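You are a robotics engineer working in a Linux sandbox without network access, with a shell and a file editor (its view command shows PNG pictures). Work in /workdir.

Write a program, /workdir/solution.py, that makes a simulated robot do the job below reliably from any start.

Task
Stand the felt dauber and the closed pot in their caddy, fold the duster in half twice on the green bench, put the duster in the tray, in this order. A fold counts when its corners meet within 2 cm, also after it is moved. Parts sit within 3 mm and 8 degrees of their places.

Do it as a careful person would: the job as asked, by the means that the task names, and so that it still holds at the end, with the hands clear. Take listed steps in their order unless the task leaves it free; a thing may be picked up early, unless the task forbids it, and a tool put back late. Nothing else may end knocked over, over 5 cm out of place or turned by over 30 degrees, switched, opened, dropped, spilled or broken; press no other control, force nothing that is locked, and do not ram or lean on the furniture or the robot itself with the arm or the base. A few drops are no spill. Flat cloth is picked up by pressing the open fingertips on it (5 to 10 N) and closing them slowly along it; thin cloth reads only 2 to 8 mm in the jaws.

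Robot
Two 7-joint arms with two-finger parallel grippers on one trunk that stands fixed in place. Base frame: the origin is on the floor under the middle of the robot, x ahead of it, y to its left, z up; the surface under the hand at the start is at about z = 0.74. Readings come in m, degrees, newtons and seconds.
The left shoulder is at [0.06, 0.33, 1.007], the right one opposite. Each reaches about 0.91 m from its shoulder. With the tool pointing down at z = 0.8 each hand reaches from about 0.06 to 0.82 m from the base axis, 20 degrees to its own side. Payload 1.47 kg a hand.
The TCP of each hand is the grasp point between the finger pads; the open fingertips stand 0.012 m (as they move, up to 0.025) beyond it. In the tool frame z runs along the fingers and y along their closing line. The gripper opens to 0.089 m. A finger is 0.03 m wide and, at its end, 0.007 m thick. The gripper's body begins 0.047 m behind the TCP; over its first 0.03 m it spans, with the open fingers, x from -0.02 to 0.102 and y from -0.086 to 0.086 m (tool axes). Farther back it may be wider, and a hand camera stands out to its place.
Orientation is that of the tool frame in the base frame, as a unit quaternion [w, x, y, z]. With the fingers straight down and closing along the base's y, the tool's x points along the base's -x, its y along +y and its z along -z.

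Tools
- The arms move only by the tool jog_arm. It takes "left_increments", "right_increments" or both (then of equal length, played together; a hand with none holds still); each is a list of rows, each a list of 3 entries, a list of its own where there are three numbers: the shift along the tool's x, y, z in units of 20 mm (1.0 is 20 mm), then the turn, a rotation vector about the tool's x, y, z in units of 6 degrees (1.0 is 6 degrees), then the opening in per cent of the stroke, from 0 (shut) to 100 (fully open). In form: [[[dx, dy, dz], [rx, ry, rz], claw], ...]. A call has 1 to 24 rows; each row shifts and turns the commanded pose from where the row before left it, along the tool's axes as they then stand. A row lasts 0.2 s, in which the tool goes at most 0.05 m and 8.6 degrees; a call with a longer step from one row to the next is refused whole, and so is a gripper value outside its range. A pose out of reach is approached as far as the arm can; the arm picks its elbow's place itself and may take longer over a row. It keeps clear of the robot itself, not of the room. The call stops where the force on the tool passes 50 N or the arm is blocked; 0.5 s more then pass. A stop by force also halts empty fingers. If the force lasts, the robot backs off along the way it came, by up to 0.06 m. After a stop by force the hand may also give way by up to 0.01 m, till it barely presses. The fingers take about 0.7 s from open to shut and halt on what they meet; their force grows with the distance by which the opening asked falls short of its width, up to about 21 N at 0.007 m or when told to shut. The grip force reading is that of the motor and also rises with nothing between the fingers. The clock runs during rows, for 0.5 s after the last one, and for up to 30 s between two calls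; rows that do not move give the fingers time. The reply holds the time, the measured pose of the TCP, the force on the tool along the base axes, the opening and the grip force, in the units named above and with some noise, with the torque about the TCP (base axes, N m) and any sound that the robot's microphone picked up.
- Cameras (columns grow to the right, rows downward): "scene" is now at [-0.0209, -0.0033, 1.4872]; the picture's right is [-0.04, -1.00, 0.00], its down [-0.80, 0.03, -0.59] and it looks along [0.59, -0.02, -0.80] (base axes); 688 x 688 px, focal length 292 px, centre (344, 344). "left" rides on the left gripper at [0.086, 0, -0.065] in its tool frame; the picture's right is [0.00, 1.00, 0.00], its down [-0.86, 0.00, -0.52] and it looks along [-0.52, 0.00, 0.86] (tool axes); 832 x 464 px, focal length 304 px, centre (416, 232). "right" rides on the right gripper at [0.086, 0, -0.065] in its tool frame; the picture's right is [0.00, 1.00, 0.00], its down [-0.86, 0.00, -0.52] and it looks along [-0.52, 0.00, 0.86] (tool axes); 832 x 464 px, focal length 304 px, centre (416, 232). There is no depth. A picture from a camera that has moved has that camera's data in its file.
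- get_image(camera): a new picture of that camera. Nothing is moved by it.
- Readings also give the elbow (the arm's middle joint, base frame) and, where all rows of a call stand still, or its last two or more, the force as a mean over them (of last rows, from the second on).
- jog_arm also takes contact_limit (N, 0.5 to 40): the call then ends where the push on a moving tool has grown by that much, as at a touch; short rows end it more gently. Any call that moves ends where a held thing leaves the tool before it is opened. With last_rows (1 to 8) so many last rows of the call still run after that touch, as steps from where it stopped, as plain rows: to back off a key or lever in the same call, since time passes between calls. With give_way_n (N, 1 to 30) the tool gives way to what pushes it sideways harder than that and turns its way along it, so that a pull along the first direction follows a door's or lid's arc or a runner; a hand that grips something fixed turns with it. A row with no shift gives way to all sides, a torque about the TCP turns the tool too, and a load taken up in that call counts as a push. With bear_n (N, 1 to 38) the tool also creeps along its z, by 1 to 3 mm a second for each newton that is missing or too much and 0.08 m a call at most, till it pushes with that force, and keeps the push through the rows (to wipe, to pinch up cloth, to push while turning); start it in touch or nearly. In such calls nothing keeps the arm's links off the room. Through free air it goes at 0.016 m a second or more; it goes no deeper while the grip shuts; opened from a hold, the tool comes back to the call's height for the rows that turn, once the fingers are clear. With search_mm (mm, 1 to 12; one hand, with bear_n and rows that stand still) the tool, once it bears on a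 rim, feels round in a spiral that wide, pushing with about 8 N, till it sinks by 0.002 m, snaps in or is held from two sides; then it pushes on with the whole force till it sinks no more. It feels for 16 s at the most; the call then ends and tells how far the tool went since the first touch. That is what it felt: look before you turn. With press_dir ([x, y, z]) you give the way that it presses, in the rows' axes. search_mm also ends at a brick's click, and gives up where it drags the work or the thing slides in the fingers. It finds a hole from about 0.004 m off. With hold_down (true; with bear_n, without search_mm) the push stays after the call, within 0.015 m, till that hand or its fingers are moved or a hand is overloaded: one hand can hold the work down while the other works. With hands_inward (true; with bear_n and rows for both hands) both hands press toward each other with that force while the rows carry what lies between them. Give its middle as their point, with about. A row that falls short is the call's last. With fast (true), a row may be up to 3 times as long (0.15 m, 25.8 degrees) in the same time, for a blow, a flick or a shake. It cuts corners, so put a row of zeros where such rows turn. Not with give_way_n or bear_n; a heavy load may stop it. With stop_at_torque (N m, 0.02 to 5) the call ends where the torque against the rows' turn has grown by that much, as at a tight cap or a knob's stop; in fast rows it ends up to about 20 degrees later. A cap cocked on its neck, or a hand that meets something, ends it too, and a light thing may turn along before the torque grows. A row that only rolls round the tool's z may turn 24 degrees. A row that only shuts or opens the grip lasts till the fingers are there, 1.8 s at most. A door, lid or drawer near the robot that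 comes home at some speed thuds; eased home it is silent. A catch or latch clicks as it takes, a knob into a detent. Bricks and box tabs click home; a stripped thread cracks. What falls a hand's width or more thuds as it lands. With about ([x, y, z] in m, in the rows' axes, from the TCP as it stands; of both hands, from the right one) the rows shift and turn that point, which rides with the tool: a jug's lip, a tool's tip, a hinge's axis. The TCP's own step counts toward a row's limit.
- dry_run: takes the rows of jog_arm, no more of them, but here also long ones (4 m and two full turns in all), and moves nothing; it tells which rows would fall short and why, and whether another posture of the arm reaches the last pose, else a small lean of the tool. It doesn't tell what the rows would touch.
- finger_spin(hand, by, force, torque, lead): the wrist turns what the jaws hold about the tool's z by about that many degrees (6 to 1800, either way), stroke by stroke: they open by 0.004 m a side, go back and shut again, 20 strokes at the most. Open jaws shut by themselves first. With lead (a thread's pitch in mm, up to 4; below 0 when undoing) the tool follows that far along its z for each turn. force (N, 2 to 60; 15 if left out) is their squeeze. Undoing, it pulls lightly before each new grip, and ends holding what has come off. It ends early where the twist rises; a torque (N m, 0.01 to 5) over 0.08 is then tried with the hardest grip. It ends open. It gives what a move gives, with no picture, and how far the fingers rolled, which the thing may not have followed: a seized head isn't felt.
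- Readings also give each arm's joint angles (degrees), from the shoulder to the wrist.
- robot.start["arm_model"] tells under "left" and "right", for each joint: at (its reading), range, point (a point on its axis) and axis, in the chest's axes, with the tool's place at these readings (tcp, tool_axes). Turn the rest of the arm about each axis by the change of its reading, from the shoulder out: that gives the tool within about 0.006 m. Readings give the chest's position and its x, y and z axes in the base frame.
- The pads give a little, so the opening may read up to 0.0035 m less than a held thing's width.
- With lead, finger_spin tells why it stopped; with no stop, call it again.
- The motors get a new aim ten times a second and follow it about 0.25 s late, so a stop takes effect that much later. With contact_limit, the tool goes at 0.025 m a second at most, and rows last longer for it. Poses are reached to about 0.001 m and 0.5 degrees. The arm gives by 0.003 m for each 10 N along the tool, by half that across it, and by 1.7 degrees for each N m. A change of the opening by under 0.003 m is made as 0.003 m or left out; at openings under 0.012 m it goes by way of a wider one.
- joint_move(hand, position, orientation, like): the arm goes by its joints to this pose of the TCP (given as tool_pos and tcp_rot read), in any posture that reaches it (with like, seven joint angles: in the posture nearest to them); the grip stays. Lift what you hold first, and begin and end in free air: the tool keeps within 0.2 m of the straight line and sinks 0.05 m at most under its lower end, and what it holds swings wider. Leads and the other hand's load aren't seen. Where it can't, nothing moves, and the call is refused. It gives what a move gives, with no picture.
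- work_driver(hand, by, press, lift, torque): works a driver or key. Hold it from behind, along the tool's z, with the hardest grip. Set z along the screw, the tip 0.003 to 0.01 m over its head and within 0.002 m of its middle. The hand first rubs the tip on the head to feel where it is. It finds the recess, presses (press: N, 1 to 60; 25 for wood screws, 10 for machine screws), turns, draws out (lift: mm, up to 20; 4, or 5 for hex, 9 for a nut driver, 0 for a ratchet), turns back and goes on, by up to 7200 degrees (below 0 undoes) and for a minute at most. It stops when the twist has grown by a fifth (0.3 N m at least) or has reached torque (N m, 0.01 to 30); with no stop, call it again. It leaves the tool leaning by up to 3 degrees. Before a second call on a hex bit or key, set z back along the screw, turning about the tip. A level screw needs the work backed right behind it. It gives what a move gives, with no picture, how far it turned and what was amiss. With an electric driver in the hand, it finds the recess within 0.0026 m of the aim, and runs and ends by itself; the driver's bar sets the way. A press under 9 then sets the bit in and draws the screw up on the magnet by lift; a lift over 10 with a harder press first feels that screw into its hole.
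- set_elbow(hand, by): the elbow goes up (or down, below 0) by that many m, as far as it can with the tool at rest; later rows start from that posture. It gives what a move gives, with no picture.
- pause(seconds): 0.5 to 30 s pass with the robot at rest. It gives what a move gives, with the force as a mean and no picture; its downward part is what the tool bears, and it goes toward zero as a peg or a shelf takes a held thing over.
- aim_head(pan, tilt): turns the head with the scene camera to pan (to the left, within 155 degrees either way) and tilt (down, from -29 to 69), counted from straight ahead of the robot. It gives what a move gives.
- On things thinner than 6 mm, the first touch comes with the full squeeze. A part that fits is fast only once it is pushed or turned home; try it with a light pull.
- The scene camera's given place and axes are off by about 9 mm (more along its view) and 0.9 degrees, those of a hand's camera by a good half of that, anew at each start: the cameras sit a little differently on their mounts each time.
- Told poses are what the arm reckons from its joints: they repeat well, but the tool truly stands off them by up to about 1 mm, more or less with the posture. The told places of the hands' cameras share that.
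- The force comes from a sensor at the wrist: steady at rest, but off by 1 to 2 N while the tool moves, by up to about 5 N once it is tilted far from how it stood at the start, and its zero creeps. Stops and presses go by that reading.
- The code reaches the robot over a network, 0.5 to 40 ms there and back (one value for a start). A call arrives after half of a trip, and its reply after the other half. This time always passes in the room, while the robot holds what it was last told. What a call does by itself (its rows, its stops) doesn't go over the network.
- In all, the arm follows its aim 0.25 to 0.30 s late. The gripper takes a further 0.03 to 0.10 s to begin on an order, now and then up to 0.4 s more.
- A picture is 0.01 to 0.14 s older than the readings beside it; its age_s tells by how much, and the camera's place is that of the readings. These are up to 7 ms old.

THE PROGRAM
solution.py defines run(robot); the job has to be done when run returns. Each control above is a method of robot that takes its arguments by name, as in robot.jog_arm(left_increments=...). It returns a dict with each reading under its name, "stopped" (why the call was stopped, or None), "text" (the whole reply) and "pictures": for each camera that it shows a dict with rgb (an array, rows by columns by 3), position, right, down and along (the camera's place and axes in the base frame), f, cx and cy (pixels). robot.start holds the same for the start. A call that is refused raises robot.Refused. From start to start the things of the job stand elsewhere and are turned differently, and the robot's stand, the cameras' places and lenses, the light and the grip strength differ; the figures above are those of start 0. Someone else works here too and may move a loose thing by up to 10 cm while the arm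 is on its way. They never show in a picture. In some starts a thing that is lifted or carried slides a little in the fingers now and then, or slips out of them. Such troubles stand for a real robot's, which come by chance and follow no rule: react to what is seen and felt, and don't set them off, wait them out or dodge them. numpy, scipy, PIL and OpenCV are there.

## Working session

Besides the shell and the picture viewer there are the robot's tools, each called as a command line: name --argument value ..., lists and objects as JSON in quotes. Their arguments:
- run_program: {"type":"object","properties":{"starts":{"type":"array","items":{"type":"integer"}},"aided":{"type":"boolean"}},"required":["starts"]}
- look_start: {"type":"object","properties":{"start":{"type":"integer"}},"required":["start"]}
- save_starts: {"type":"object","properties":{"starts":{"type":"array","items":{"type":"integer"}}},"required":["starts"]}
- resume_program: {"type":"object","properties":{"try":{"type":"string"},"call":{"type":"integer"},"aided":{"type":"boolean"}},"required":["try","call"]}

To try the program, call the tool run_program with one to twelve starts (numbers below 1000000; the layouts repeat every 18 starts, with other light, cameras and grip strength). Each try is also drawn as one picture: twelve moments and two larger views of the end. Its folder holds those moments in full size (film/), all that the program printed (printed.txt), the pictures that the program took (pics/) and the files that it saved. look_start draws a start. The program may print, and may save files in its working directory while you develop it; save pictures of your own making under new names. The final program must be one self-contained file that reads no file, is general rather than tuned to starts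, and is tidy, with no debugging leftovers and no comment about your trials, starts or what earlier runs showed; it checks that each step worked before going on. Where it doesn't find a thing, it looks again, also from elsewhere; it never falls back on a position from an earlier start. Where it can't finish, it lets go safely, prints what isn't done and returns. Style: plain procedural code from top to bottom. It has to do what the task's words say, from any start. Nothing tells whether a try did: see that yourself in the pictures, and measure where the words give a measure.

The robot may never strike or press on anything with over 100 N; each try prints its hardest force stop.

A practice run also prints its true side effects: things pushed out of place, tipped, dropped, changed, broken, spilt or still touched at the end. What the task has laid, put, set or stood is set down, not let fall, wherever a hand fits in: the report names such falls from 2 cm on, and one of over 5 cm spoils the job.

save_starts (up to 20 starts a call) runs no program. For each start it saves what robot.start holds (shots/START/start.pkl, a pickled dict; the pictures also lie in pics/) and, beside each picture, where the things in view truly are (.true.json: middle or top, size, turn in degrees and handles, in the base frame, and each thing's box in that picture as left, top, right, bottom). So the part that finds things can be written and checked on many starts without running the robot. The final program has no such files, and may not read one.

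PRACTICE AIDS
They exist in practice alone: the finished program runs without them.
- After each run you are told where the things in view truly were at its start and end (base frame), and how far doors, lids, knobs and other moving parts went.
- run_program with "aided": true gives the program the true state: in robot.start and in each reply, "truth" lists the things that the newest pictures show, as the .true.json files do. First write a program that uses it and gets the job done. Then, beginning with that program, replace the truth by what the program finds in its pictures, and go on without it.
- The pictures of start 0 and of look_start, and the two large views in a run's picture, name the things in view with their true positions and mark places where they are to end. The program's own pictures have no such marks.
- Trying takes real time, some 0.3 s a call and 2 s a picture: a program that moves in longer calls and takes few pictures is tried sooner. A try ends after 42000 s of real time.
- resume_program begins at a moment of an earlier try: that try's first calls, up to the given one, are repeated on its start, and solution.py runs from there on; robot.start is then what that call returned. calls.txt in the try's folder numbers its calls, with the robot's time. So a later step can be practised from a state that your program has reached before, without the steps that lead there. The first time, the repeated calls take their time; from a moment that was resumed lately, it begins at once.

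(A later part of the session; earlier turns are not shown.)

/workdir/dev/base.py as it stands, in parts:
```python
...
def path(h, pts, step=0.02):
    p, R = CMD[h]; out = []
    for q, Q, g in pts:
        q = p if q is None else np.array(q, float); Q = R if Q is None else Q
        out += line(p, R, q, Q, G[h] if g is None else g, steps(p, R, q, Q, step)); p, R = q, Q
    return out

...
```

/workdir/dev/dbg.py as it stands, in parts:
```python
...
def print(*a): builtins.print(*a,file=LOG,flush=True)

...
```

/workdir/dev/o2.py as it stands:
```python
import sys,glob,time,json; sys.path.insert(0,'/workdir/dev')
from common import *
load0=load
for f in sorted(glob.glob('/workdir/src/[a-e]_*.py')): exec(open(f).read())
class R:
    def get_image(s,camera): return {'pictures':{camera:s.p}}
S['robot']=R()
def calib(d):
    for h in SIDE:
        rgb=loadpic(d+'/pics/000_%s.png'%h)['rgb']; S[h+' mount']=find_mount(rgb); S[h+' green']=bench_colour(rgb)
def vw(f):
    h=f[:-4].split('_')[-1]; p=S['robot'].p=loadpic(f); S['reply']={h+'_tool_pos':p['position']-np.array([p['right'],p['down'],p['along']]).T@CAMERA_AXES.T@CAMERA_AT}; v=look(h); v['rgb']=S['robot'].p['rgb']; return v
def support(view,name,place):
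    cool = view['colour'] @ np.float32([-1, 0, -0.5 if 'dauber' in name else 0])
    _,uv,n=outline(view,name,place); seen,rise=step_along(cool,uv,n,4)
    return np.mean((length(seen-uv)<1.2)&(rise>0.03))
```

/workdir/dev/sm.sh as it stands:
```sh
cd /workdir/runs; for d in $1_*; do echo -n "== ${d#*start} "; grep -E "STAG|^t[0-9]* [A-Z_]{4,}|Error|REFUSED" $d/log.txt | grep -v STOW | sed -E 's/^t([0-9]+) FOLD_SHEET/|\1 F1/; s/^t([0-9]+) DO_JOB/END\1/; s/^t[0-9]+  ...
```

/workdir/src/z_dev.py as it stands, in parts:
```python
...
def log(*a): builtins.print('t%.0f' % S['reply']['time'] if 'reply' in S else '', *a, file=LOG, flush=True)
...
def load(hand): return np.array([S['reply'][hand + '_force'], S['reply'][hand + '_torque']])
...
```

```bash
cd /workdir/src; cat a_motion.py; cat c_parts.py
```

```text
"""Stands the dauber and the closed pot in their caddy, folds the duster twice and lays it in the tray.

A pose is [x, y, z, yaw, lean x, lean y, opening]: the TCP in metres, the turn of the hand about the upright
and the lean of its fingertips in degrees, and the opening in per cent.
"""
import cv2
import numpy as np
from scipy.ndimage import gaussian_filter1d, minimum_filter1d
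from scipy.optimize import least_squares
from scipy.spatial.transform import Rotation as Rot

BENCH = 0.74     # height of the bench
TIP = 0.025      # from the TCP to the tips of the shut fingers
STROKE = 0.0888  # full opening of the fingers
SIDE = {'left': 1, 'right': -1}
OTHER = {'left': 'right', 'right': 'left'}
S = {}    # the robot, its last reply and what has been measured
AIM = {}  # the commanded pose of each hand
AT = {}   # where each rigid thing was last seen


def heading(degrees):
    return np.array([np.cos(np.radians(degrees)), np.sin(np.radians(degrees))])


def bearing(vector):
    return np.degrees(np.arctan2(vector[1], vector[0]))


def length(vector):
    return np.linalg.norm(vector, axis=-1)


def unit(vector):
    return vector / max(length(vector), 1e-9)


def left_of(vector):
    return np.array([-vector[1], vector[0]])


def nearest(angle, wanted, period=360):
    return wanted + (angle - wanted + period / 2) % period - period / 2


# ---------------------------------------------------------------- moving

def pos(hand):
    return np.array(S['reply'][hand + '_tool_pos'], float)


def width(hand):
    return S['reply'][hand + '_grip_width']


def frame(pose):
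    """The tool's axes in a pose."""
    lean = Rot.from_rotvec(np.radians([pose[5], -pose[4], 0]))
    return (lean * Rot.from_euler('z', pose[3], degrees=True)).as_matrix() @ np.diag([-1., 1, -1])


def measured(hand):
    """The pose that the readings tell."""
    w, x, y, z = S['reply'][hand + '_tcp_rot']
    axes = Rot.from_quat([x, y, z, w]).as_matrix()
    lean = np.degrees(np.arccos(np.clip(-axes[2, 2], -1, 1))) * unit(axes[:2, 2])
    upright = Rot.from_rotvec(np.radians([-lean[1], lean[0], 0])).as_matrix() @ axes
    return np.r_[pos(hand), nearest(bearing(-upright[:, 0]), AIM[hand][3]), lean, AIM[hand][6]]


def pose_of(hand, xy=None, z=None, yaw=None, lean=None, grip=None):
    """The hand's commanded pose with some entries changed."""
    pose = AIM[hand].copy()
    for value, entry in ((xy, slice(0, 2)), (z, 2), (yaw, 3), (lean, slice(4, 6)), (grip, 6)):
        if value is not None:
            pose[entry] = value
    return pose


def shoulder(hand):
    return S['chest'] + S['model'][hand]['point'][0]


def wrist_ray(hand, pose):
    return pose[:3] - 0.247 * frame(pose)[:, 2] - shoulder(hand)


def in_reach(hand, pose):
    return 0.235 < length(wrist_ray(hand, pose)) < 0.705


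def leaned(hand, pose, line=None):
    """The pose with as much added lean as brings it within reach; if a line is given, along that line only."""
    pose, away = pose.copy(), unit((pose[:3] - shoulder(hand))[:2])
    if line is not None:
        away = line * np.sign(line @ away)
    while not in_reach(hand, pose) and length(pose[4:6]) < 45:
        pose[4:6] += away * np.sign(length(wrist_ray(hand, pose)) - 0.5)
    return pose


def forward(hand, joints):
    """Elbow, TCP and tool axes at these joint angles."""
    model = S['model'][hand]
    turns = Rot.from_rotvec(np.array(model['axis']) * np.radians(joints - model['at'])[:, None]).as_matrix()
    axes, shift, points = np.eye(3), S['chest'], []
    for turn, point in zip(turns, np.array(model['point'])):
        points.append(axes @ point + shift)
        shift = shift + axes @ (point - turn @ point)
        axes = axes @ turn
    return points[3], axes @ model['tcp'] + shift, axes @ np.array(model['tool_axes']).T


def posture(hand, pose):
    """Joint angles that reach the pose with the elbow swung outward, or None."""
    side, wanted, ray = SIDE[hand], frame(pose), unit(wrist_ray(hand, pose))
    outward = unit(side * np.cross([0, 0, 1], ray))
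    normal = heading(-30) @ [outward, side * np.cross(ray, outward)]

    def miss(joints):
        elbow, tcp, axes = forward(hand, joints)
        return np.r_[tcp - pose[:3], 0.3 * Rot.from_matrix(wanted.T @ axes).as_rotvec(), 0.05 * (elbow - shoulder(hand)) @ normal]

    limits = np.array(S['model'][hand]['range']) + [6, -6]
    limits[1, 0] = 0
    guess = [-side * bearing(ray) - 60, 40, 70, 120, -35, 55, side * (pose[3] - bearing(ray)) - 155]
    solved = least_squares(miss, np.clip(guess, limits[:, 0] + 1, limits[:, 1] - 1), bounds=limits.T, x_scale=50, max_nfev=60)
    return solved.x if length(solved.fun[:6]) < 0.001 else None


def swing(hand, pose):
    """Moves by the joints into a roomy posture. True if that was possible."""
    joints = posture(hand, pose)
    if joints is None:
        return False
    x, y, z, w = Rot.from_matrix(frame(pose)).as_quat()
    try:
        S['reply'] = S['robot'].joint_move(hand=hand, position=pose[:3].tolist(), orientation=[w, x, y, z], like=joints.tolist())
    except S['robot'].Refused:
        return False
    AIM[hand] = np.r_[pose[:6], AIM[hand][6]]
    if S['reply']['stopped']:
        AIM[hand] = measured(hand)
    return not S['reply']['stopped']


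def play(paths, **options):
    """Runs equally long lists of poses, one row each. True if they were run to the end."""
    for first in range(0, len(next(iter(paths.values()))), 24):
        rows = {hand + '_increments': [] for hand in paths}
        for hand, poses in paths.items():
            for pose in poses[first:first + 24]:
                back = frame(AIM[hand]).T
                shift = back @ (pose[:3] - AIM[hand][:3]) / 0.02
                turn = np.degrees(Rot.from_matrix(back @ frame(pose)).as_rotvec()) / 6
                rows[hand + '_increments'].append([shift.tolist(), turn.tolist(), float(np.clip(pose[6], 0, 100))])
                AIM[hand] = pose
        S['reply'] = S['robot'].jog_arm(**rows, **options)
        cut = S['reply']['stopped'] or 'out of reach' in S['reply']['text']
        for hand in paths:
            if cut or 'bear_n' in options or length(pos(hand) - AIM[hand][:3]) > 0.015:
                AIM[hand] = measured(hand)
        if cut:
            return False
    return True


def travel(ways, step=0.035, rest=0, **options):
    """Takes one hand, or both in step, through their lists of poses."""
    paths = {hand: [AIM[hand]] for hand in ways}
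    for goals in zip(*ways.values()):
        changes = [goal - paths[hand][-1] for hand, goal in zip(ways, goals)]
        count = max(max(length(d[:3]) / step, (abs(d[3]) + length(d[4:6])) / 8, 1) for d in changes)
        for hand, goal in zip(ways, goals):
            paths[hand] += list(np.linspace(paths[hand][-1], goal, int(np.ceil(count - 1e-6)) + 1)[1:])
    return play({hand: path[1:] + [path[-1]] * rest for hand, path in paths.items()}, **options)


def move(hand, xy=None, z=None, yaw=None, lean=None, grip=None, **options):
    return travel({hand: [pose_of(hand, xy, z, yaw, lean, grip)]}, **options)


def rise(hand, z):
    """Lifts a hand that is lower than z. A stop that letting go has caused is passed over."""
    for _ in range(2):
        if AIM[hand][2] < z - 0.005:
            travel({hand: [leaned(hand, pose_of(hand, z=z))]})


def hover(hand, xy, z, yaw, grip=None, lean=(0, 0)):
    """Takes an empty hand over everything on the bench to a pose. True if it got there."""
    goal = leaned(hand, pose_of(hand, xy, z, yaw, lean, grip))
    far = length(goal[:2] - AIM[hand][:2]) > 0.2 or abs(yaw - AIM[hand][3]) > 40
    level = max(z, 0.98 if far else 0.85)
    rise(hand, level)
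    above = leaned(hand, pose_of(hand, xy, level, yaw, lean, grip))
    if far:
        swing(hand, above)
    return travel({hand: [above, goal]}) or travel({hand: [above, goal]})


def park(hand):
    """Takes a hand out of the other one's way, sideways at first where the two are close."""
    spot, gap = np.array([0.42, SIDE[hand] * 0.56]), (AIM[hand] - AIM[OTHER[hand]])[:2]
    if length(AIM[hand][:2] - spot) > 0.02:
        if length(gap) < 0.26:
            travel({hand: [leaned(hand, pose_of(hand, AIM[OTHER[hand]][:2] + 0.28 * unit(gap), max(AIM[hand][2], 0.88)))]})
        hover(hand, spot, 1.06, 270 if hand == 'left' else -150, 100)


# ---------------------------------------------------------------- dauber, pot and lid

# For each part: the height of the grip over its foot, its width there and the opening to come down with.
GRIPS = {'dauber': (0.047, 0.019, 50), 'pot': (0.041, 0.049, 80), 'lid': (0.045, 0.018, 50)}
YAW = {'left': 255, 'right': -90}


def survey(names, first=0):
    """Looks over the bench, stretch by stretch, till these things are found. True if all are."""
    park('left')
    missing = set(names)
    for offset in np.roll([(0.15, -0.44), (0.1, -0.56), (0.2, -0.26), (0.36, -0.42), (0.06, -0.36), (0.3, -0.6)], -first, 0):
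        spot = S['corner'] + offset
        hover('right', (max(spot[0], 0.32), spot[1]), 1.05, -90, 100)
        view = look('right')
        for name in sorted(missing):
            place = find(view, name, spot, 0.2)
            if place is not None:
                AT[name] = place
                missing.remove(name)
        if not missing:
            return True
    return False


def footing(name):
    """The height of what a part stands on that is not in its seat."""
    if name == 'lid' and length((AT['lid'] - AT['pot'])[:2]) < 0.025:
        return AT['pot'][2] + 0.03
    offset = (AT[name] - AT['caddy'])[:2] @ heading(AT['caddy'][3] + np.array([0, 90]))
    return BENCH + 0.016 * (abs(offset) < [0.0675, 0.034]).all()


def inspect(hand, name, yaw):
    """Comes nearer to a part and finds it anew, till it is where it was expected. True if it is."""
    for z in (0.95, 0.87, 0.87, 0.87):
        hover(hand, AT[name][:2], z, yaw, 100)
        place = find(look(hand), name, AT[name], 0.04, footing(name))
        if place is None:
            return False
        shift, AT[name] = length((place - AT[name])[:2]), place
        if z < 0.9 and shift < 0.008:
            return True
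    return False


def seat_of(name):
    return placed(np.array(SEATS[name]), AT['caddy'])


def others(name=None):
    """Points on the rigid things besides this one."""
    return np.vstack([placed(THINGS[other][0], AT[other]) for other in AT if other != name])


def choose_grip(name):
    """A hand that reaches the part and its seat, and a yaw at which the fingers have room."""
    near = others(name) - AT[name][:3]
    near = near[near[:, 2] > 0.02, :2]
    choices = []
    for hand in ('right', 'left'):
        for turn in (0, -30, 30, -60, 60, -90):
            yaw = YAW[hand] + turn
            crowd = np.sum((abs(near @ heading(yaw)) < 0.022) & (abs(near @ heading(yaw + 90)) < GRIPS[name][2] / 200 * STROKE + 0.02))
            lean = sum(length(leaned(hand, pose_of(hand, spot[:2], BENCH + 0.05, yaw, (0, 0)))[4:6]) for spot in (AT[name], seat_of(name)))
            choices.append((lean + crowd, len(choices), hand, yaw))
    return min(choices)[2:]


def holds(hand, name):
    return abs(width(hand) - GRIPS[name][1]) < 0.006


def pick(hand, name):
    """Comes down on a standing part and grips it. True if it is held."""
    height, _, opening = GRIPS[name]
    move(hand, AT[name][:2], AT[name][2] + height + 0.05, grip=opening, rest=1)
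    if move(hand, z=AT[name][2] + height, lean=(0, 0), step=0.005, contact_limit=4):
        move(hand, grip=0)
    return holds(hand, name)


def let_go(hand, name):
    move(hand, grip=(GRIPS[name][1] + 0.014) / STROKE * 100, rest=1)
    rise(hand, 0.86)


def carry(hand, name, spot):
    """Carries the held part just over what is in the way, to above a spot. True if it is still held."""
    points, way = others(name), spot[:2] - AIM[hand][:2]
    along = np.clip((points[:, :2] - AIM[hand][:2]) @ unit(way), 0, length(way))
    in_way = length(points[:, :2] - AIM[hand][:2] - np.outer(along, unit(way))) < THINGS[name][2] / 2 + 0.012
    z = np.max(points[in_way, 2], initial=spot[2] + 0.012) + 0.012 + GRIPS[name][0]
    travel({hand: [pose_of(hand, z=z), pose_of(hand, spot[:2], z, YAW[hand], (0, 0))]}, step=0.02, rest=1)
    return holds(hand, name)


def insert(hand, name):
    """Lowers the held part into its seat, feeling for it if need be. True if it has sunk in."""
    home = seat_of(name)[2] + GRIPS[name][0]
    if move(hand, z=home - 0.006, step=0.005, contact_limit=4):
        return False
    if pos(hand)[2] < home + 0.016:
        play({hand: [AIM[hand]] * 8}, bear_n=10)
        if pos(hand)[2] > home + 0.007:
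            play({hand: [AIM[hand]] * 3}, bear_n=10, search_mm=6)
    return pos(hand)[2] < home + 0.007


def seated(hand, name):
    """Looks at the caddy from above. True if the part is seen in its seat."""
    for _ in range(2):
        hover(hand, seat_of('pot')[:2] / 2 + seat_of('dauber')[:2] / 2, 0.9, YAW[hand], 100)
        view = look(hand)
        caddy = find(view, 'caddy', AT['caddy'], 0.04)
        if caddy is not None:
            AT['caddy'] = caddy
            seat = seat_of(name)
            place = find(view, name, seat, 0.02, seat[2])
            if place is not None:
                AT[name] = place
            return place is not None and length(place[:2] - seat[:2]) < 0.004
        if not survey(['caddy']):
            return False
    return False


def stow(name):
    """Brings a part to its seat. True once it is seen there."""
    for attempt in range(6):
        hand, yaw = choose_grip(name)
        park(OTHER[hand])
        if seated(hand, name):
            return True
        if not inspect(hand, name, yaw):
            survey([name], attempt)
            continue
        start = AT[name].copy()
        if pick(hand, name) and carry(hand, name, seat_of(name)) and not insert(hand, name) and carry(hand, name, start):
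            move(hand, z=start[2] + GRIPS[name][0] - 0.01, step=0.005, contact_limit=4)
        let_go(hand, name)
    return seated(hand, name)
```

```bash
cd /workdir/dev; cat > l2.py <<'E'
# l2.py RUN.. : corner offsets (outward from crease 2, outward from crease 1), top ply first, before and after each lift
import os,sys,glob,pickle,numpy as np
def offs(x,order=None):
    C=np.array(x['truth']['own_corners'])*1000; w=np.array(x['S']['crease']); a=-w; b=np.array([-w[1],w[0]])
    if order is None: order=np.argsort(-C[:,2])
    P=np.c_[C[order,:2]@a,C[order,:2]@b]; P-=P[2:].mean(0)
    g=max(np.linalg.norm(p-q) for p in C for q in C)
    return order,' '.join('%3d,%-3d'%tuple(np.round(p)) for p in P)+' g%-2.0f'%g
for run in sys.argv[1:]:
  for d in sorted([os.path.dirname(p) for p in glob.glob('/workdir/runs/%s_*/data.pkl'%run)]):
    D=pickle.load(open(d+'/data.pkl','rb')); L=open(d+'/log.txt').read().split('\n')
    T=[float(l.split()[0][1:]) for l in L if 'LIFT_IN' in l and 'False' not in l]
    for t in T[:1]:
        k=max(i for i,x in enumerate(D) if x['time']<t)
        if k+1>=len(D) or not D[k]['truth']: continue
        o,s=offs(D[k]); print(d[-3:],s,'->',offs(D[k+1],o)[1])
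E
python3 l2.py 137 152 160; ls ../runs | tail -40 | cut -d_ -f1 | uniq -c | tr '\n' ' '; grep -h "find tray" ../runs/160_*/log.txt ../runs/152_*/log.txt | awk '{print $4,$5}' | tr -d '()' | awk '{printf "%d,%d\n",$1/20+.5,$2/20-.5}' | sort -u | awk -F, '{printf "(%d,%d) ",$1*20,$2*20}'; grep -h patch ../runs/160_*/log.txt | cut -d' ' -f3- | tr '\n' ' '
```

```text
155  10,1    13,1    11,-2  -11,2   g24 -> -48,103  46,1    44,-103 -44,103 g225
156  -2,-3  -22,10   -3,0     3,0   g27 ->   0,-6   -9,4    -1,0     1,0   g17
157   0,-5    7,1     4,-1   -4,1   g11 -> -64,77   44,32   20,-28 -20,28  g134
162  -2,-3    6,-3    7,-6   -7,6   g19 ->  -2,-2    2,3     3,-3   -3,3   g10
164   5,2     5,-6    8,-3   -8,3   g18 ->   1,3     1,0     2,-1   -2,1   g5 
168  13,7    10,5    -2,-11   2,11  g24 ->  14,4     7,8    -3,-12   3,12  g26
171   0,4     2,-10   9,6    -9,-6  g21 ->  28,45   32,-20  35,46  -35,-46 g116
187 -40,-33 -72,-1  -15,18   15,-18 g89 ->  41,-122 -47,54  -44,52   44,-52 g197
200 -12,10    5,-8    4,2    -4,-2  g25 -> -18,10    9,-14   0,2     0,-2  g36
201   3,-5    8,-6    6,-2   -6,2   g16 ->  -1,0     2,0     2,1    -2,-1  g5 
202   3,2     9,5    -7,1     7,-1  g16 ->   0,-2    5,2    -6,2     6,-2  g18
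203 -13,6     4,1     3,-1   -3,1   g18 -> -63,73   46,-62  48,-92 -48,92  g207
205  -1,-2    5,2     6,-3   -6,3   g13 ->   1,0     3,7     5,-2   -5,2   g12
206  19,-15  20,-12  -4,3     4,-3  g29 ->  12,-2   19,-18 -13,4    13,-4  g39
207   2,-1    4,-1    7,-2   -7,2   g15 ->  19,14   15,-8   22,12  -22,-12 g50
208   2,3     2,2     5,0    -5,0   g10 -> -42,15   11,-167  41,-20 -41,20  g195
209   2,-2    4,-6    2,-2   -2,2   g17 ->   4,-3    1,-3    0,1     0,-1  g11
212   4,3    -6,9     1,0    -2,0   g12 ->   4,-5  -10,8     2,1    -2,-1  g20
214  -1,1     3,2     5,0    -5,0   g10 -> -17,3    -1,8     5,0    -5,0   g22
216  19,-15  22,-19   0,3     0,-3  g31 ->  73,-184  84,-128   7,-25  -7,25  g224
217 -18,11    2,-4    4,1    -4,-1  g25 -> -39,25    3,2     4,2    -4,-2  g49
218 -10,0     7,-7    5,-3   -5,3   g19 -> -36,17    0,-4   -1,3     1,-3  g42
      7 149       1 150       1 151      12 152       1 153       1 154       1 155       1 156       1 157       1 158       1 159      12 160 (0,0) (0,540) (0,560) (0,620) (0,680) (0,720) (540,-160) (560,-220) (560,-160) (560,-180) (580,-240) (580,-80) (580,-160) (640,-200) (640,-220) (640,-240) (640,-100) (640,-120) (660,-200) (680,-200) (700,-220) (700,-240) (700,-180) (720,-140) (720,-160) (740,-300) (475 140) (198 319) (475 160) (196 369) (475 160) (196 369) (480 194) (300 371) (480 190) (300 369) (480 190) (300 369) (478 93) (298 271) (526 87) (346 269) (526 86) (346 269) (475 66) (248 269) (475 65) (248 269) (478 106) (298 319) (478 106) (298 319) (530 88) (350 269) (526 80) (346 267) (526 80) (346 267) (530 137) (350 321) (578 168) (398 369) 
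```

```bash
cd /workdir/dev; sh sm.sh 152 | sed 's/^\(== [0-9]*\).*|/\1 |/'; sh sm.sh 160 | sed 's/^\(== [0-9]*\).*|/\1 |/'; ls ../runs/152_start201; diff <(sed -n '/^def pinch(/,/^def brush/p;/^def way_in/,/^def see_in/p;/^def lift_in/,/^def lay_in/p' ../runs/152_start201/solution.py 2>/dev/null) /dev/null | head -120
```

```text
== 187 |702 F1 LAYERS l7.6,r6.7>l2.7>l2.7 = 2.7 2.7 F2 FORCED LAYERS r4.0>r2.1>r2.1 = 2.1 LIFT_IN LAY False 
== 200 |363 F1 LAYERS l8.4,r1.6>l3.6,r1.6>r2.0 = 3.6 2.0 F2 E19 (-12 14)g25 FORCED LAYERS r11.6>r2.8 = 2.8 LIFT_IN E36 (-27 24)g36 LAY False gap 36 
== 201 |274 F1 LAYERS l3.1,r2.9 = 3.1 2.9 F2 E17 (8 -15)g16 LAYERS r6.0 = 3.1 LIFT_IN E2 (-2 1)g5 LAY True END411 gap 5 
== 202 |316 F1 LAYERS l2.4,r3.1>l2.7 = 2.7 3.1 F2 E11 (7 8)g16 LAYERS r4.8 = 4.8 LIFT_IN E12 (9 8)g18 LAY True END451 gap 18 
== 203 |410 F1 LAYERS l3.6,r2.1>r2.1>r2.1 = 3.6 2.1 F2 E19 (-9 16)g18 FORCED LAYERS r11.7>r12.0>r12.0 = 12.0 LIFT_IN LAY False 
== 204 |554 F1 LAYERS l3.6,r2.3>l2.3,r3.6>l2.0 = 2.0 3.6 F2 
== 205 |313 F1 LAYERS l6.9,r6.9>r2.0>r2.0 = 3.6 2.0 F2 E4 (-4 2)g13 LAYERS r6.9 = 5.3 LIFT_IN E8 (-8 2)g12 LAY True END456 gap 12 
== 206 |396 F1 LAYERS l8.8,r2.3>r2.3>r2.3 = 3.6 2.3 F2 E28 (-20 20)g29 FORCED LAYERS r11.6>r4.0>r2.9 = 2.9 LIFT_IN E38 (-25 29)g39 LAY False gap 39 
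== 207 |389 F1 LAYERS l7.1,r7.5 = 6.8 3.1 F2 E5 (-5 1)g15 LAYERS r5.4 = 3.7 LIFT_IN E6 (1 -6)g50 LAY True END521 gap 50 
== 208 |343 F1 LAYERS l3.6,r6.8 = 3.6 6.5 F2 E5 (-5 2)g10 LAYERS r2.1>r3.2>r2.1 = 2.1 LIFT_IN LAY False 
== 209 |335 F1 LAYERS l8.4,r2.9 = 3.5 2.9 F2 E13 (13 -3)g17 LAYERS r3.5 = 3.2 LIFT_IN E9 (7 -6)g11 LAY True END457 gap 11 
== 210 |399 F1 S S S S 
== 211 S S S S S O S 
== 212 |344 F1 h3.7 1.9 F2 E12 (-8 8)g12 h6.5 IN E19 (-17 10)g20 h3.1 IN LAY False 
== 213 |308 F1 u2.1 7.7 F2 gap 4,11 
== 214 |312 F1 h4.0 2.0 F2 E5 (-4 3)g10 h3.6 IN E21 (-7 20)g22 LAY False gap 22 
== 215 |845 F1 
== 216 |488 F1 h3.3 2.9 F2 E30 (-27 11)g28 FORCED u2.0 h8.8 IN LAY False 
== 217 |308 F1 h3.5 1.9 F2 E27 (-18 20)g25 FORCED h3.2 IN LAY False 
== 218 |327 F1 h7.6 3.2 F2 E12 (-7 10)g16 u1.6 h2.7 IN E38 (-20 32)g42 h4.9 IN E45 (-19 41)g46 h4.9 IN E49 (-31 38)g52 h4.9 IN LAY False 
== 220 |323 F1 u2.0 2.9 F2 gap 5,21 
== 221 |541 F1 h8.1 2.9 F2 FORCED u2.0 u2.0 u2.0 u2.3 LAY False 
== 222 |567 F1 h7.7 2.6 F2 
== 225 |453 F1 u1.9 2.9 F2 gap 4,22 
calls.txt
close.pkl
data.pkl
dbg.jpg
film
film.png
log.txt
pics
printed.txt
solution.py
1,296d0
< def pinch(hands, force=8):
<     """Comes down on the cloth and gathers it, again where the fingers stay empty. True if each hand has it."""
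<     start = {hand: pose_of(hand, z=BENCH + 0.055) for hand in hands}
<     for _ in range(2):
<         travel({hand: [pose_of(hand, z=BENCH + 0.055), start[hand]] for hand in hands})
<         touch(hands)
<         gather(hands, force)
<         hands = [hand for hand in hands if not has_cloth(hand)]
<         if not hands:
<             return True
<         force = 10
<     return False
< 
< 
< def pinch_layers(hands, force):
<     """Pinches folded cloth. Gathers some more where the fingers have only its outer layer, or where a flat crest props them apart."""
<     if not pinch(hands, force):
<         return False
<     for _ in range(2):
<         travel({hand: [pose_of(hand, z=AIM[hand][2] + 0.004)] for hand in hands}, rest=3)
<         hands = [hand for hand in hands if not 0.0024 < width(hand) < 0.0075]
<         if not hands:
<             break
<         travel({hand: [pose_of(hand, grip=share(max(width(hand), 0.008) + 0.013))] for hand in hands}, rest=2)
<         gather(hands, force)
<     return True
< 
< 
< def brush(hand, pinned, way):
< def way_in():
<     return heading(nearest(AT['tray'][3], -90, 90))
< 
< 
< def in_tray(inward):
<     return AT['tray'][:2] + inward * way_in()
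< 
< 
< def room_at_crease(outline):
<     """True if a finger fits between the last crease and the tray's wall."""
<     return not 0.086 < from_tray(side_facing(outline, S['crease'])[0]) < 0.135
< 
< 
< def lift_in(outline):
< def lift_in(outline):
<     """Takes the folded duster by its last crease, lets it hang, and lays it down from one of the tray's walls toward the other."""
<     """Takes the folded duster by its last crease, lets it hang, and lays it down from one of the tray's walls toward the other."""
<     edge, inward = side_facing(outline, S['crease'])
<     edge, inward = side_facing(outline, S['crease'])
<     spot = edge + 0.016 * inward
<     spot = edge + 0.016 * inward
<     if not (straddle('right', spot, inward, 0.036) and pinch_layers(['right'], 4)):
<     if not (straddle('right', spot, inward, 0.036) and pinch_layers(['right'], 4)):
<         return release(['right'])
<         return release(['right'])
<     yaw = AIM['right'][3] + nearest(bearing(way_in()) - bearing(-inward), 0)
<     yaw = AIM['right'][3] + nearest(bearing(way_in()) - bearing(-inward), 0)
<     up = [tips_at('right', spot + s * inward, height) for s, height in ((0.03, 0.05), (0.09, 0.13), (0.1, 0.23))]
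<     up = [tips_at('right', spot + s * inward, height) for s, height in ((0.03, 0.05), (0.09, 0.13), (0.1, 0.23))]
<     over, *down = [tips_at('right', in_tray(s), height, yaw=yaw)
<     over, *down = [tips_at('right', in_tray(s), height, yaw=yaw)
<                    for s, height in ((-0.15, 0.23), (-0.15, 0.165), (-0.1, 0.155), (-0.045, 0.13), (0, 0.09), (0.035, 0.05), (0.058, 0.02), (0.064, 0.012))]
<                    for s, height in ((-0.15, 0.23), (-0.15, 0.165), (-0.1, 0.155), (-0.045, 0.13), (0, 0.09), (0.035, 0.05), (0.058, 0.02), (0.064, 0.012))]
<     if travel({'right': up + [over]}, 0.02, rest=3) and travel({'right': down}, 0.015):
<     if travel({'right': up + [over]}, 0.02, rest=3) and travel({'right': down}, 0.015):
<         S['crease'] = way_in()
<         S['crease'] = way_in()
<     elif has_cloth('right'):
<     elif has_cloth('right'):
<         return abandon()
<         return abandon()
<     release(['right'], 20)
<     release(['right'], 20)
< 
< 
< 
< 
< def see_both(centre):
< def see_both(centre):
<     """Looks at the duster and finds the tray anew. The duster's outline, or None."""
<     """Looks at the duster and finds the tray anew. The duster's outline, or None."""
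<     outline = see_duster(centre, 0.97)
<     outline = see_duster(centre, 0.97)
<     tray = find(S['view'], 'tray', AT['tray'], 0.05)
<     tray = find(S['view'], 'tray', AT['tray'], 0.05)
<     if tray is None:
<     if tray is None:
<         survey(['tray'])
<         survey(['tray'])
<     else:
<     else:
<         AT['tray'] = tray
<         AT['tray'] = tray
<     return outline
<     return outline
< 
< 
< 
< 
< def lay_in_tray(outline):
< def lay_in_tray(outline):
<     """Lays the folded duster into the tray, again if it lands badly. True if it is seen to lie there with its corners together."""
<     for _ in range(5):
<         lift_in(outline)
<         outline = see_both(AT['tray'][:2])
<         if not is_square(outline):
<             break
<         if from_tray(outline) < 0.1 and corners_meet(outline):
<             return True
<         if not room_at_crease(outline):
<             break
<     return False
< 
< 
< 
< 
< # ---------------------------------------------------------------- the job
< 
< def begin(robot):
<     S.update(robot=robot, reply=robot.start, model=robot.start['arm_model'], chest=np.array(robot.start['chest position']))
```

```bash
cd /workdir/dev; cat xs.py; for f in x60 x61 x62 x63; do echo "## $f"; cat $f.py; done; cat resume.py; grep -l -i "regrip\|hand_over\|slide" x*.py | tr '\n' ' '
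```

```text
SN=[]
def snap(hand,tag):
    p=S['robot'].get_image(camera=hand)['pictures'][hand]['rgb']
    im=cv2.convertScaleAbs(cv2.resize(np.ascontiguousarray(p[134:464,191:641,::-1]),(375,275)),alpha=1.4); cv2.putText(im,tag+' w%.1f'%(1000*width(hand)),(4,16),0,0.55,(255,255,255),1); SN.append(im)
    r=SN+[im*0]*(-len(SN)%4); cv2.imwrite('snap.jpg',np.vstack([np.hstack(r[k:k+4]) for k in range(0,len(r),4)]))
    log('  ',tag,'z%.1f'%(pos(hand)[2]*1000-765),'w%.1f'%(1000*width(hand)),load(hand).round(2).tolist(),gaps().split(' top')[0])
def zoom(hand,tag):
    p=S['robot'].get_image(camera=hand)['pictures'][hand]['rgb']
    im=cv2.convertScaleAbs(cv2.resize(np.ascontiguousarray(p[205:315,341:491,::-1]),(375,275),interpolation=cv2.INTER_CUBIC),alpha=1.7); cv2.putText(im,tag+' w%.1f'%(1000*width(hand)),(4,16),0,0.55,(255,255,255),1); SN.append(im)
    r=SN+[im*0]*(-len(SN)%4); cv2.imwrite('snap.jpg',np.vstack([np.hstack(r[k:k+4]) for k in range(0,len(r),4)]))
## x60
P=dict(d=0.02,gap=0.04,F=4,way=-45,n=2); P.update(V)
def cs(): return np.array(TRUE['duster']['own_corners'])*1000
def hg(): B=cs(); return ''.join('(%d %d %d)'%tuple(b-1000*pos('right')) for b in B)+' w %.1f'%(1000*width('right'))
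def scene(tag):
    p=S['robot'].get_image(camera='scene')['pictures']['scene']; q=(pos('right')-[0,0,0.1]-p['position'])@np.array([p['right'],p['down'],p['along']]).T
    u,v=(q[:2]/q[2]*p['f']+[p['cx'],p['cy']]).astype(int)
    im=cv2.resize(np.ascontiguousarray(p['rgb'][v-66:v+66,u-90:u+90,::-1]),(375,275),interpolation=cv2.INTER_CUBIC); cv2.putText(im,tag,(4,16),0,0.55,(255,255,255),1); SN.append(im)
    r=SN+[im*0]*(-len(SN)%4); cv2.imwrite('snap.jpg',np.vstack([np.hstack(r[k:k+4]) for k in range(0,len(r),4)]))
def lift_in(outline):
    corner,outward=closed_corner(outline); spot=corner-P['d']*outward
    if not (straddle('right',spot,outward,P['gap']) and pinch(['right'],P['F'])): return release(['right'])
    zoom('right','pinch')
    way=heading(nearest(AT['tray'][3]+45,P['way'],90)); at=lambda s: AT['tray'][:2]+s*way
    yaw=AIM['right'][3]+nearest(bearing(way)-bearing(outward),0)
    up=[tips_at('right',spot-s*outward,h) for s,h in ((0.04,0.07),(0.12,0.18),(0.14,0.27))]
    over,*down=[tips_at('right',at(s),h,yaw=yaw) for s,h in ((-0.19,0.27),(-0.19,0.22),(-0.14,0.21),(-0.065,0.18),(0,0.125),(0.05,0.065),(0.082,0.022),(0.09,0.012))]
    travel({'right':up+[over]},0.02,rest=3); log(' hang',hg()); scene('hang')
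    travel({'right':down[:4]},0.015); log(' mid',hg()); scene('mid')
    travel({'right':down[4:]},0.015)
    S['crease']=heading(bearing(way)+45)
    release(['right'],20); snap('right','end')
def experiment():
    o=see_duster(S['patch']+[-0.06,-0.04],0.97)
    for _ in range(P['n']):
        lift_in(o); o=see_both(AT['tray'][:2]); log(' g9',gaps().split(' top')[0],'from %.0f'%(1000*from_tray(o)),mm((o.mean(0)-AT['tray'][:2])))
        if not is_square(o): break
## x61
P=dict(l=0.034,gap=0.04,F=4,pin=1,n=3,tilt=0); P.update(V)
def cs(): return np.array(TRUE['duster']['own_corners'])*1000
def hg(): B=cs(); return ''.join('(%d %d %d)'%tuple(b-1000*pos('right')) for b in B)+' w %.1f'%(1000*width('right'))
def lift_in(outline):
    h='right'
    edge, inward = side_facing(outline, S['crease'])
    spot = edge + (P['l']-P['gap']/2) * inward
    if not straddle(h, spot, inward, P['gap']): return
    move(h,lean=AIM[h][4:6]-P['tilt']*inward); touch([h]); play({h:[AIM[h]]*4},bear_n=P['F']); log(' g0',load(h).round(3).tolist(),mm(pos(h))); zoom(h,'down'); start=AIM[h].copy()
    for parts in ((1,1,1,0.86,0.72,0.58,0.45),(0.45,0.3,0.15,0,0,0)):
        play({h:[pose_of(h,start[:2]+P['pin']*(1-part)*P['gap']/2*inward,grip=start[6]*part) for part in parts]},bear_n=P['F'])
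        if parts[0]==1: zoom(h,'half')
    w=width(h); zoom(h,'pinch'); spot=spot+P['pin']*P['gap']/2*inward
    travel({h: [pose_of(h, z=AIM[h][2] + 0.004)]}, rest=3); w2=width(h)
    yaw = AIM['right'][3] + nearest(bearing(way_in()) - bearing(-inward), 0)
    up = [tips_at('right', spot + s * inward, height) for s, height in ((0.03, 0.05), (0.09, 0.13), (0.1, 0.23))]
    over, *down = [tips_at('right', in_tray(s), height, yaw=yaw)
                   for s, height in ((-0.15, 0.23), (-0.15, 0.165), (-0.1, 0.155), (-0.045, 0.13), (0, 0.09), (0.035, 0.05), (0.058, 0.02), (0.064, 0.012))]
    travel({'right': up + [over]}, 0.02, rest=3); log(' g1 w %.1f %.1f'%(1000*w,1000*w2),hg()); snap(h,'hang'); travel({'right': down}, 0.015)
    S['crease'] = way_in()
    release(['right'], 20)
def experiment():
    o=see_duster(S['patch']+[-0.06,-0.04],0.97)
    for _ in range(P['n']):
        lift_in(o); o=see_both(AT['tray'][:2]); log(' g9',gaps().split(' top')[0],'from %.0f'%(1000*from_tray(o)),mm([(o.mean(0)-AT['tray'][:2])@way_in()]))
        if not is_square(o) or not room_at_crease(o): break
## x62
P=dict(l=0.034,gap=0.036,F=4,n=3,up=0.028,back=0.018,op=20,low=0.003); P.update(V)
def cs(): return np.array(TRUE['duster']['own_corners'])*1000
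def hg(): B=cs(); return ''.join('(%d %d %d)'%tuple(b-1000*pos('right')) for b in B)+' w %.1f'%(1000*width('right'))
def lift_in(outline):
    h='right'
    edge, inward = side_facing(outline, S['crease'])
    spot = edge + (P['l']-P['gap']/2) * inward
    if not (straddle(h, spot, inward, P['gap']) and pinch([h],P['F'])): return
    w=[width(h)]; zoom(h,'pinch'); z0=AIM[h][2]; xy=AIM[h][:2]+P['back']*inward
    travel({h:[pose_of(h,(AIM[h][:2]*3+xy)/4,z0+P['up']*0.6),pose_of(h,xy,z0+P['up'])]},0.012,rest=1); w.append(width(h)); zoom(h,'up')
    travel({h:[pose_of(h,grip=P['op'])]*2+[pose_of(h,z=z0+P['low'],grip=P['op'])]},0.012,rest=1); zoom(h,'down')
    move(h,grip=0); w.append(width(h)); zoom(h,'shut')
    yaw = AIM['right'][3] + nearest(bearing(way_in()) - bearing(-inward), 0)
    up = [tips_at('right', spot + s * inward, height) for s, height in ((0.03, 0.05), (0.09, 0.13), (0.1, 0.23))]
    over, *down = [tips_at('right', in_tray(s), height, yaw=yaw)
                   for s, height in ((-0.15, 0.23), (-0.15, 0.155), (-0.1, 0.145), (-0.045, 0.12), (0, 0.08), (0.03, 0.04), (0.048, 0.02), (0.054, 0.012))]
    travel({'right': up + [over]}, 0.02, rest=3); log(' g1 w',np.round(1000*np.array(w),1),hg()); travel({'right': down}, 0.015)
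    S['crease'] = way_in()
    travel({h:[tips_at(h,in_tray(s),z,grip=g) for s,z,g in ((0.054,0.012,16),(0.054,0.012,20),(0.056,0.02,22),(0.076,0.03,22),(0.08,0.1,35))]},0.02)
def experiment():
    o=see_duster(S['patch']+[-0.06,-0.04],0.97)
    for _ in range(P['n']):
        lift_in(o); o=see_both(AT['tray'][:2]); log(' g9',gaps().split(' top')[0],'from %.0f'%(1000*from_tray(o)),mm([(o.mean(0)-AT['tray'][:2])@way_in()]))
        if not is_square(o) or not room_at_crease(o): break
## x63
P=dict(l=0.034,gap=0.04,F=4,pin=1,n=3,tilt=0); P.update(V)
def cs(): return np.array(TRUE['duster']['own_corners'])*1000
def hg(): B=cs(); return ''.join('(%d %d %d)'%tuple(b-1000*pos('right')) for b in B)+' w %.1f'%(1000*width('right'))
def lift_in(outline):
    h='right'
    edge, inward = side_facing(outline, S['crease'])
    spot = edge + (P['l']-P['gap']/2) * inward
    if not straddle(h, spot, inward, P['gap']): return
    move(h,lean=AIM[h][4:6]-P['tilt']*inward); touch([h]); play({h:[AIM[h]]*4},bear_n=P['F']); log(' g0',load(h).round(3).tolist(),mm(pos(h))); zoom(h,'down'); start=AIM[h].copy()
    for parts in ((1,1,1,0.86,0.72,0.58,0.45),(0.45,0.3,0.15,0,0,0)):
        play({h:[pose_of(h,start[:2]+P['pin']*(1-part)*P['gap']/2*inward,grip=start[6]*part) for part in parts]},bear_n=P['F'])
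        if parts[0]==1: zoom(h,'half')
    w=width(h); zoom(h,'pinch'); spot=spot+P['pin']*P['gap']/2*inward
    travel({h: [pose_of(h, z=AIM[h][2] + 0.004)]}, rest=3); w2=width(h)
    yaw = AIM['right'][3] + nearest(bearing(way_in()) - bearing(-inward), 0)
    up = [tips_at('right', spot + s * inward, height) for s, height in ((0.03, 0.05), (0.09, 0.13), (0.1, 0.23))]
    over, *down = [tips_at('right', in_tray(s), height, yaw=yaw)
                   for s, height in ((-0.15, 0.23), (-0.15, 0.165), (-0.1, 0.155), (-0.045, 0.13), (0, 0.09), (0.035, 0.05), (0.058, 0.02), (0.064, 0.012))]
    travel({'right': up + [over]}, 0.02, rest=3); log(' g1 w %.1f %.1f'%(1000*w,1000*w2),hg()); snap(h,'hang'); travel({'right': down}, 0.015)
    S['crease'] = way_in()
    move(h,z=BENCH+0.005+TIP+0.001,step=0.004); play({h:[AIM[h]]*4},bear_n=P['F2']); log(' g2',gaps(),mm(pos(h))); start=AIM[h].copy()
    play({h:[pose_of(h,start[:2]-P['sh']*part*way_in(),grip=share(P['op'])*part) for part in np.r_[0,0,np.linspace(0.2,1,6),1]]},bear_n=P['F2']); zoom(h,'open'); log(' g3',gaps())
    rise(h,0.86)
def experiment():
    o=see_duster(S['patch']+[-0.06,-0.04],0.97)
    for _ in range(P['n']):
        lift_in(o); o=see_both(AT['tray'][:2]); log(' g9',gaps().split(' top')[0],'from %.0f'%(1000*from_tray(o)),mm([(o.mean(0)-AT['tray'][:2])@way_in()]))
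        if not is_square(o) or not room_at_crease(o): break
# resume.py RUN K EXPERIMENT : builds a solution.py that goes on from the K-th look at the duster
from o2 import *
import pickle,re,os,base64
run_,k,exp=sys.argv[1],int(sys.argv[2]),sys.argv[3]
d='/workdir/runs/'+run_; D=pickle.load(open(d+'/data.pkl','rb'))[k]
if 'S' in D: st=D['S']; aim=D['AIM']
else:
    calib(d); s0,_=load0(int(run_.split('start')[1])%18); AT.update(D['AT']); S['corner']=D['corner']; mark_out()
    st={k:v for k,v in S.items() if k!='robot'}; st.update(model=s0['arm_model'],chest=np.array(s0['chest position']),trailing=np.zeros(2))
    aim={'left':np.r_[S['patch']+[0,0.09],1.12,270,0,0,100],'right':np.array([0.42,-0.56,1.06,-150,0,0,100])}
st['in vain']=[]
def plain(v): return {k:plain(x) for k,x in v.items()} if isinstance(v,dict) else ('np',v.tolist()) if isinstance(v,np.ndarray) else v
code='''
array=np.array
def _un(v): return {k:_un(x) for k,x in v.items()} if isinstance(v,dict) else np.array(v[1]) if isinstance(v,tuple) and v[0]=='np' else v
def _run(robot):
    S.update(_un(%r)); AT.update(_un(%r)); AIM.update(_un(%r)); S['robot']=robot; S['reply']=robot.pause(seconds=0.5)
    experiment()
'''%(plain(st),plain(D['AT']),plain(aim))
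open('/workdir/solution.py','w').write(''.join(open(f).read() for f in sorted(glob.glob('/workdir/src/[a-ez]_*.py')))+code+open('/workdir/dev/'+exp).read())
compile(open('/workdir/solution.py').read(),'s','exec')
print([l[:60] for l in open(d+'/calls.txt') if 'get_image' in l and abs(float(re.findall(r'[\d.]+',l)[1])-D['time'])<1.5])
x28.py x29.py x45.py x46.py x9.py xc.py 
```

```bash
cd /workdir/dev; for n in $(seq 36 59); do [ -f x$n.py ] && echo "x$n: $(grep -m1 -E '^P=' x$n.py | cut -c1-110) | $(grep -oE '^def [a-z_0-9]+' x$n.py | cut -c5- | grep -vE '^(cs|hg|experiment)$' | tr '\n' ' ')"; done; cd ../runs; for d in 13[89]_* 14[0-9]_* 15[013-9]_*; do grep -hE "^V=" $d/solution.py | cut -c1-100 | sed "s/^/$d /"; done | head -40
```

```text
x36:  | fold_strip2 
x37:  | push_edge fold_strip2 
x38:  | push_edge fold_strip2 brush 
x39:  | ears brush 
x40:  | 
x41:  | shove 
x42:  | shove 
x43:  | rel 
x44:  | rel iron 
x45:  | rel way_in doorstep slide draw5 
x46:  | rel where 
x47:  | 
x48:  | pinch_edge 
x49:  | 
x50:  | hover_close pair fold2 
x51:  | hover_close pair fold2 lift_in 
x52:  | rel 
x53: P=dict(tilt=8,far=0.02,near=0.02,opening=55,force=8,depth=0.038,up=0,shift=0,lift=1,rows=8); P.update(V) | sq back_to_back fold_strip lift_in 
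x54: P=dict(tilt=8,far=0.02,near=0.02,opening=55,force=8,depth=0.038,up=0,shift=0,lift=1,rows=8); P.update(V) | sq back_to_back fold_strip lift_in 
x55: P=dict(tilt=8,tiltr=8,far=0.02,near=0.02,opening=55,force=8,shift=0,slant=0,sq=0,rows=8,lean=0,step=0.02); P.u | sq b2b g_soft fold_strip 
x56: P=dict(depth=0.038,out=0.004,f3=5,sq=0,pin=1); P.update(V) | sq lift_in 
x57: P=dict(tilt=8,far=0.026,near=0.02,opening=68,force=8,shift=0,wide=0,lean=0,pics=1,slope=((-0.24, 0.16), (-0.23 | sq b2b pic fold_strip 
x58: P=dict(tilt=8,far=0.026,near=0.02,opening=68,force=8,rows=8); P.update(V) | b2b fold_strip 
x59:  | sq back_to_back 
138_start161 V=dict(tilt=0,far=0.018,near=0.018)
139_start161 V=dict(tilt=0,far=0.018,near=0.018,lift=0)
140_start161 V=dict(tilt=0,far=0.034,near=0.018,opening=60,force=9,lift=1)
141_start161 V=dict(opening=85,rows=12,far=0.026)
142_start161 V=dict(sq=4,far=0.026)
143_start161 V=dict(opening=68,rows=10,far=0.026)
144_start161 V=dict(opening=68,rows=10,sq=4,far=0.026)
145_start171 V=dict(opening=68,rows=10,sq=4,far=0.026)
146_start161 V=dict(depth=0.05,out=0.0,pin=0,sq=7,f3=7)
148_start161 V=dict()
150_start199 V=dict()
151_start199 V=dict(OPEN=68)
153_start208 V=dict(n=1)
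154_start208 V=dict(n=3)
155_start208 V=dict(n=3,F=9,tilt=2)
156_start208 V=dict(n=2)
157_start208 V=dict(n=3,F=10,tilt=1,pin=0,l=0.04,gap=0.042)
158_start208 V=dict(n=3,F=10,tilt=1,pin=0,l=0.04,gap=0.042,sh=0.008,op=0.028,F2=5)
159_start208 V=dict(n=3,F=10,tilt=1,pin=0,l=0.04,gap=0.042,sh=0.012,op=0.032,F2=6)
```

```bash
cd /workdir/runs; for r in 137 147 149 152 160; do d=$(ls -d ${r}_* | head -1); echo "== $r $(sed -n '/^def fold_strip/,/^def ears/p' $d/solution.py | grep -E 'span =|pinch|opening' | cut -c1-170 | head -4)"; for d in ${r}_*; do awk '/FOLD_SHEET/{p=""} /pinch (True|False)/{if(p=="")p=$4 $5} /FOLD_STRIP/{printf "%s ", p; p=""}' $d/log.txt; done; echo; done
```

```text
== 137     turn, span = bearing(far - near), length(far - near) - 0.04
            and back_to_back([(middle, 0.06, 55)], turn, span, 0.035) and pinch(SIDE)):
[3.2,6.4] [2.7,2.7] [7.2,2.7] [3.6,1.4] [6.8,2.9] [3.5,6.5] [7.5,2.9] [8.1,6.9] [7.2,7.2] [7.2,3.2] [2.0,8.5] [7.9,2.4] [7.5,2.4] [4.0,3.2] [7.9,1.9] [1.9,2.9] 
== 147     turn, span = bearing(far - near), length(far - near) - 0.046
            and back_to_back([(middle, 0.06, 68)], turn, span) and pinch(SIDE, 8, 4)):
[3.6,2.9] [12.4,12.0] [12.0,4.4] [4.7,7.1] [12.0,4.4] [4.0,3.2] [4.3,4.9] [11.6,6.4] [12.7,8.4] [3.2,3.2] [12.5,4.0] [5.1,9.9] [6.0,12.0] [3.2,3.9] [11.6,2.9] [12.0,5.6] [4.8,4.0] 
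== 149     turn, span = bearing(far - near), length(far - near) - 0.046
            and back_to_back([(middle, 0.06, 68)], turn, span, 0.035) and pinch(SIDE)):
[10.8,8.7] [12.5,2.9] [12.3,3.3] [9.7,10.5] [12.0,2.8] [12.1,2.8] [3.6,3.6] [12.8,3.2] [5.2,10.4] [12.5,2.7] [13.1,2.9] 
== 152     turn, span = bearing(far - near), length(far - near) - 0.042
            and back_to_back([(middle, 0.06, 55)], turn, span, 0.035) and pinch_layers(SIDE, 8)):
[7.6,6.7] [8.4,1.6] [3.1,2.9] [2.4,3.1] [3.6,2.1] [3.6,2.3] [6.9,6.9] [8.8,2.3] [7.1,7.5] [3.6,6.8] [8.4,2.9] 
== 160 def fold_strip(outline, opening):
    turn, span = bearing(far - near), length(far - near) - 0.042
    if not (hover('left', far - 0.1 * way, 0.87, turn + 180, opening) and hover('right', near + 0.15 * way, 0.87, turn, opening)
            and back_to_back([(middle, 0.06, opening)], turn, span, 0.035) and pinch_layers(list(SIDE), 8)):
[3.7,6.8] [2.1,8.0] [4.0,2.0] [3.3,7.7] [7.3,1.9] [8.9,8.9] [6.4,2.9] [10.7,8.1] [8.3,2.6] [5.3,2.9] 
```

```bash
cd /workdir/runs; for d in 150_* 151_*; do grep -vE " T A|find" $d/log.txt | cut -c1-150 | head -12; done; cat ../dev/x59.py | head -50; for d in 147_* 149_*; do awk -v d=${d#*start} '/FOLD_SHEET/{p=""} /pinch (True|False)/{if(p=="")p=$4 $5} /FOLD_STRIP/{q=p; p=""; f=1; next} f&&/ T A/{match($0,/gap [0-9,]+/); printf "%s %s %s; ", d, q, substr($0,RSTART+4,RLENGTH-4); f=0}' $d/log.txt; done
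```

```text
t332  g0 (17 -152 3)(12 -158 2)(17 156 2)(14 153 10) w 60.8 60.0 gf 0 0
t341  g1 (14 -128 3)(9 -134 2)(18 133 1)(14 129 10) w 12.8 6.7 gf 18 2
t342  g1 (14 -128 3)(9 -134 2)(18 133 1)(14 129 10) w 12.8 6.7 gf 17 2
t344  g2 0.002 (13 -128 3)(9 -134 2)(17 133 1)(13 128 11) w 12.8 3.2 gf 18 20
t345  g2 0.005 (14 -128 3)(10 -133 2)(17 133 1)(13 128 10) w 12.8 3.2 gf 17 19
t346  g2 0.012 (17 -130 3)(13 -135 2)(20 132 1)(15 128 9) w 12.8 3.2 gf 18 19
t348  g2 0.03 (15 -127 3)(10 -133 2)(20 131 1)(15 126 10) w 12.8 3.2 gf 17 19
t349  g2 0.08 (16 -93 2)(4 -104 2)(6 112 1)(1 107 9) w 12.8 3.2 gf 17 19
t351  g2 0.165 (14 -23 32)(-63 -40 1)(-40 36 1)(0 6 23) w 12.8 3.2 gf 17 20
t341  pinch True [12.8, 4.0]
t354 LAYERS l12.8,r4.0>l12.8>l12.8 = 12.8 4.0
t358  g2 (35 31)(-24 1)(-34 1)(23 22) w 12.8 4.0
t358    hang z156.5 w12.8 [[0.1, -0.1, -0.2], [0.03, 0.0, -0.02]] gap 89
t364  g3 gap 80 (32 -21)(-20 3)(-34 24)(22 -6)
t369 FOLD_STRIP  
t380  g4 gap 91 (26 -16)(-24 8)(-38 30)(36 -22)
globals().update(V)
def cs(): return np.array(TRUE['duster']['own_corners'])*1000
def sq(): B=cs(); return gaps().split(' top')[0]+' '+''.join('(%d %d)'%tuple(np.round((B[i]-B.mean(0))[:2])) for i in S['order'])
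def hg(): B=cs(); return ''.join('(%d %d)'%(B[i,0]-B[:,0].mean(),B[i,2]-740) for i in S['order'])+' w %.1f %.1f'%(1000*width('left'),1000*width('right'))
_bb=back_to_back
def back_to_back(steps,*a):
    r=_bb(steps,*a)
    if steps[-1][1]==0.16: log(' g2',hg()); snap('left','hang')
    if steps[-1][1]==0.008: log(' g3',sq())
    return r
hook('gather', lambda r,hands,f: zoom(list(hands)[0],list(hands)[0]))
def experiment():
    o=see_duster(S['patch']); A=cs(); L=sorted(np.argsort(A[:,1])[2:],key=lambda i:A[i,2]); R=sorted(np.argsort(A[:,1])[:2],key=lambda i:A[i,2]); S['order']=[R[1],R[0],L[0],L[1]]
    fold_strip(o); o=see_duster(S['patch']+[-0.06,-0.04],0.97); log(' g4',sq())
    if is_square(o): lift_in(o); o=see_both(AT['tray'][:2]); log(' g9',sq(),'from %.0f'%(1000*from_tray(o)),mm([(o.mean(0)-AT['tray'][:2])@way_in()]))
172 [3.6,2.9] 47; 172 [12.4,12.0] 28; 174 [12.0,4.4] ; 175 [4.7,7.1] 28; 176 [12.0,4.4] ; 177 [4.0,3.2] 34; 178 [4.3,4.9] 26; 179 [12.7,8.4] ; 179 [3.2,3.2] 47; 180 [12.5,4.0] ; 180 [5.1,9.9] ; 181 [6.0,12.0] ; 181 [3.2,3.9] ; 182 [11.6,2.9] ; 183 [12.0,5.6] ; 183 [4.8,4.0] 22; 184 [10.8,8.7] ; 185 [12.5,2.9] ; 186 [12.3,3.3] 84; 188 [9.7,10.5] 74; 189 [12.0,2.8] ; 190 [12.1,2.8] ; 193 [3.6,3.6] 20; 194 [12.8,3.2] 37; 196 [5.2,10.4] 28; 198 [12.5,2.7] ; 199 [13.1,2.9] ; 
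```

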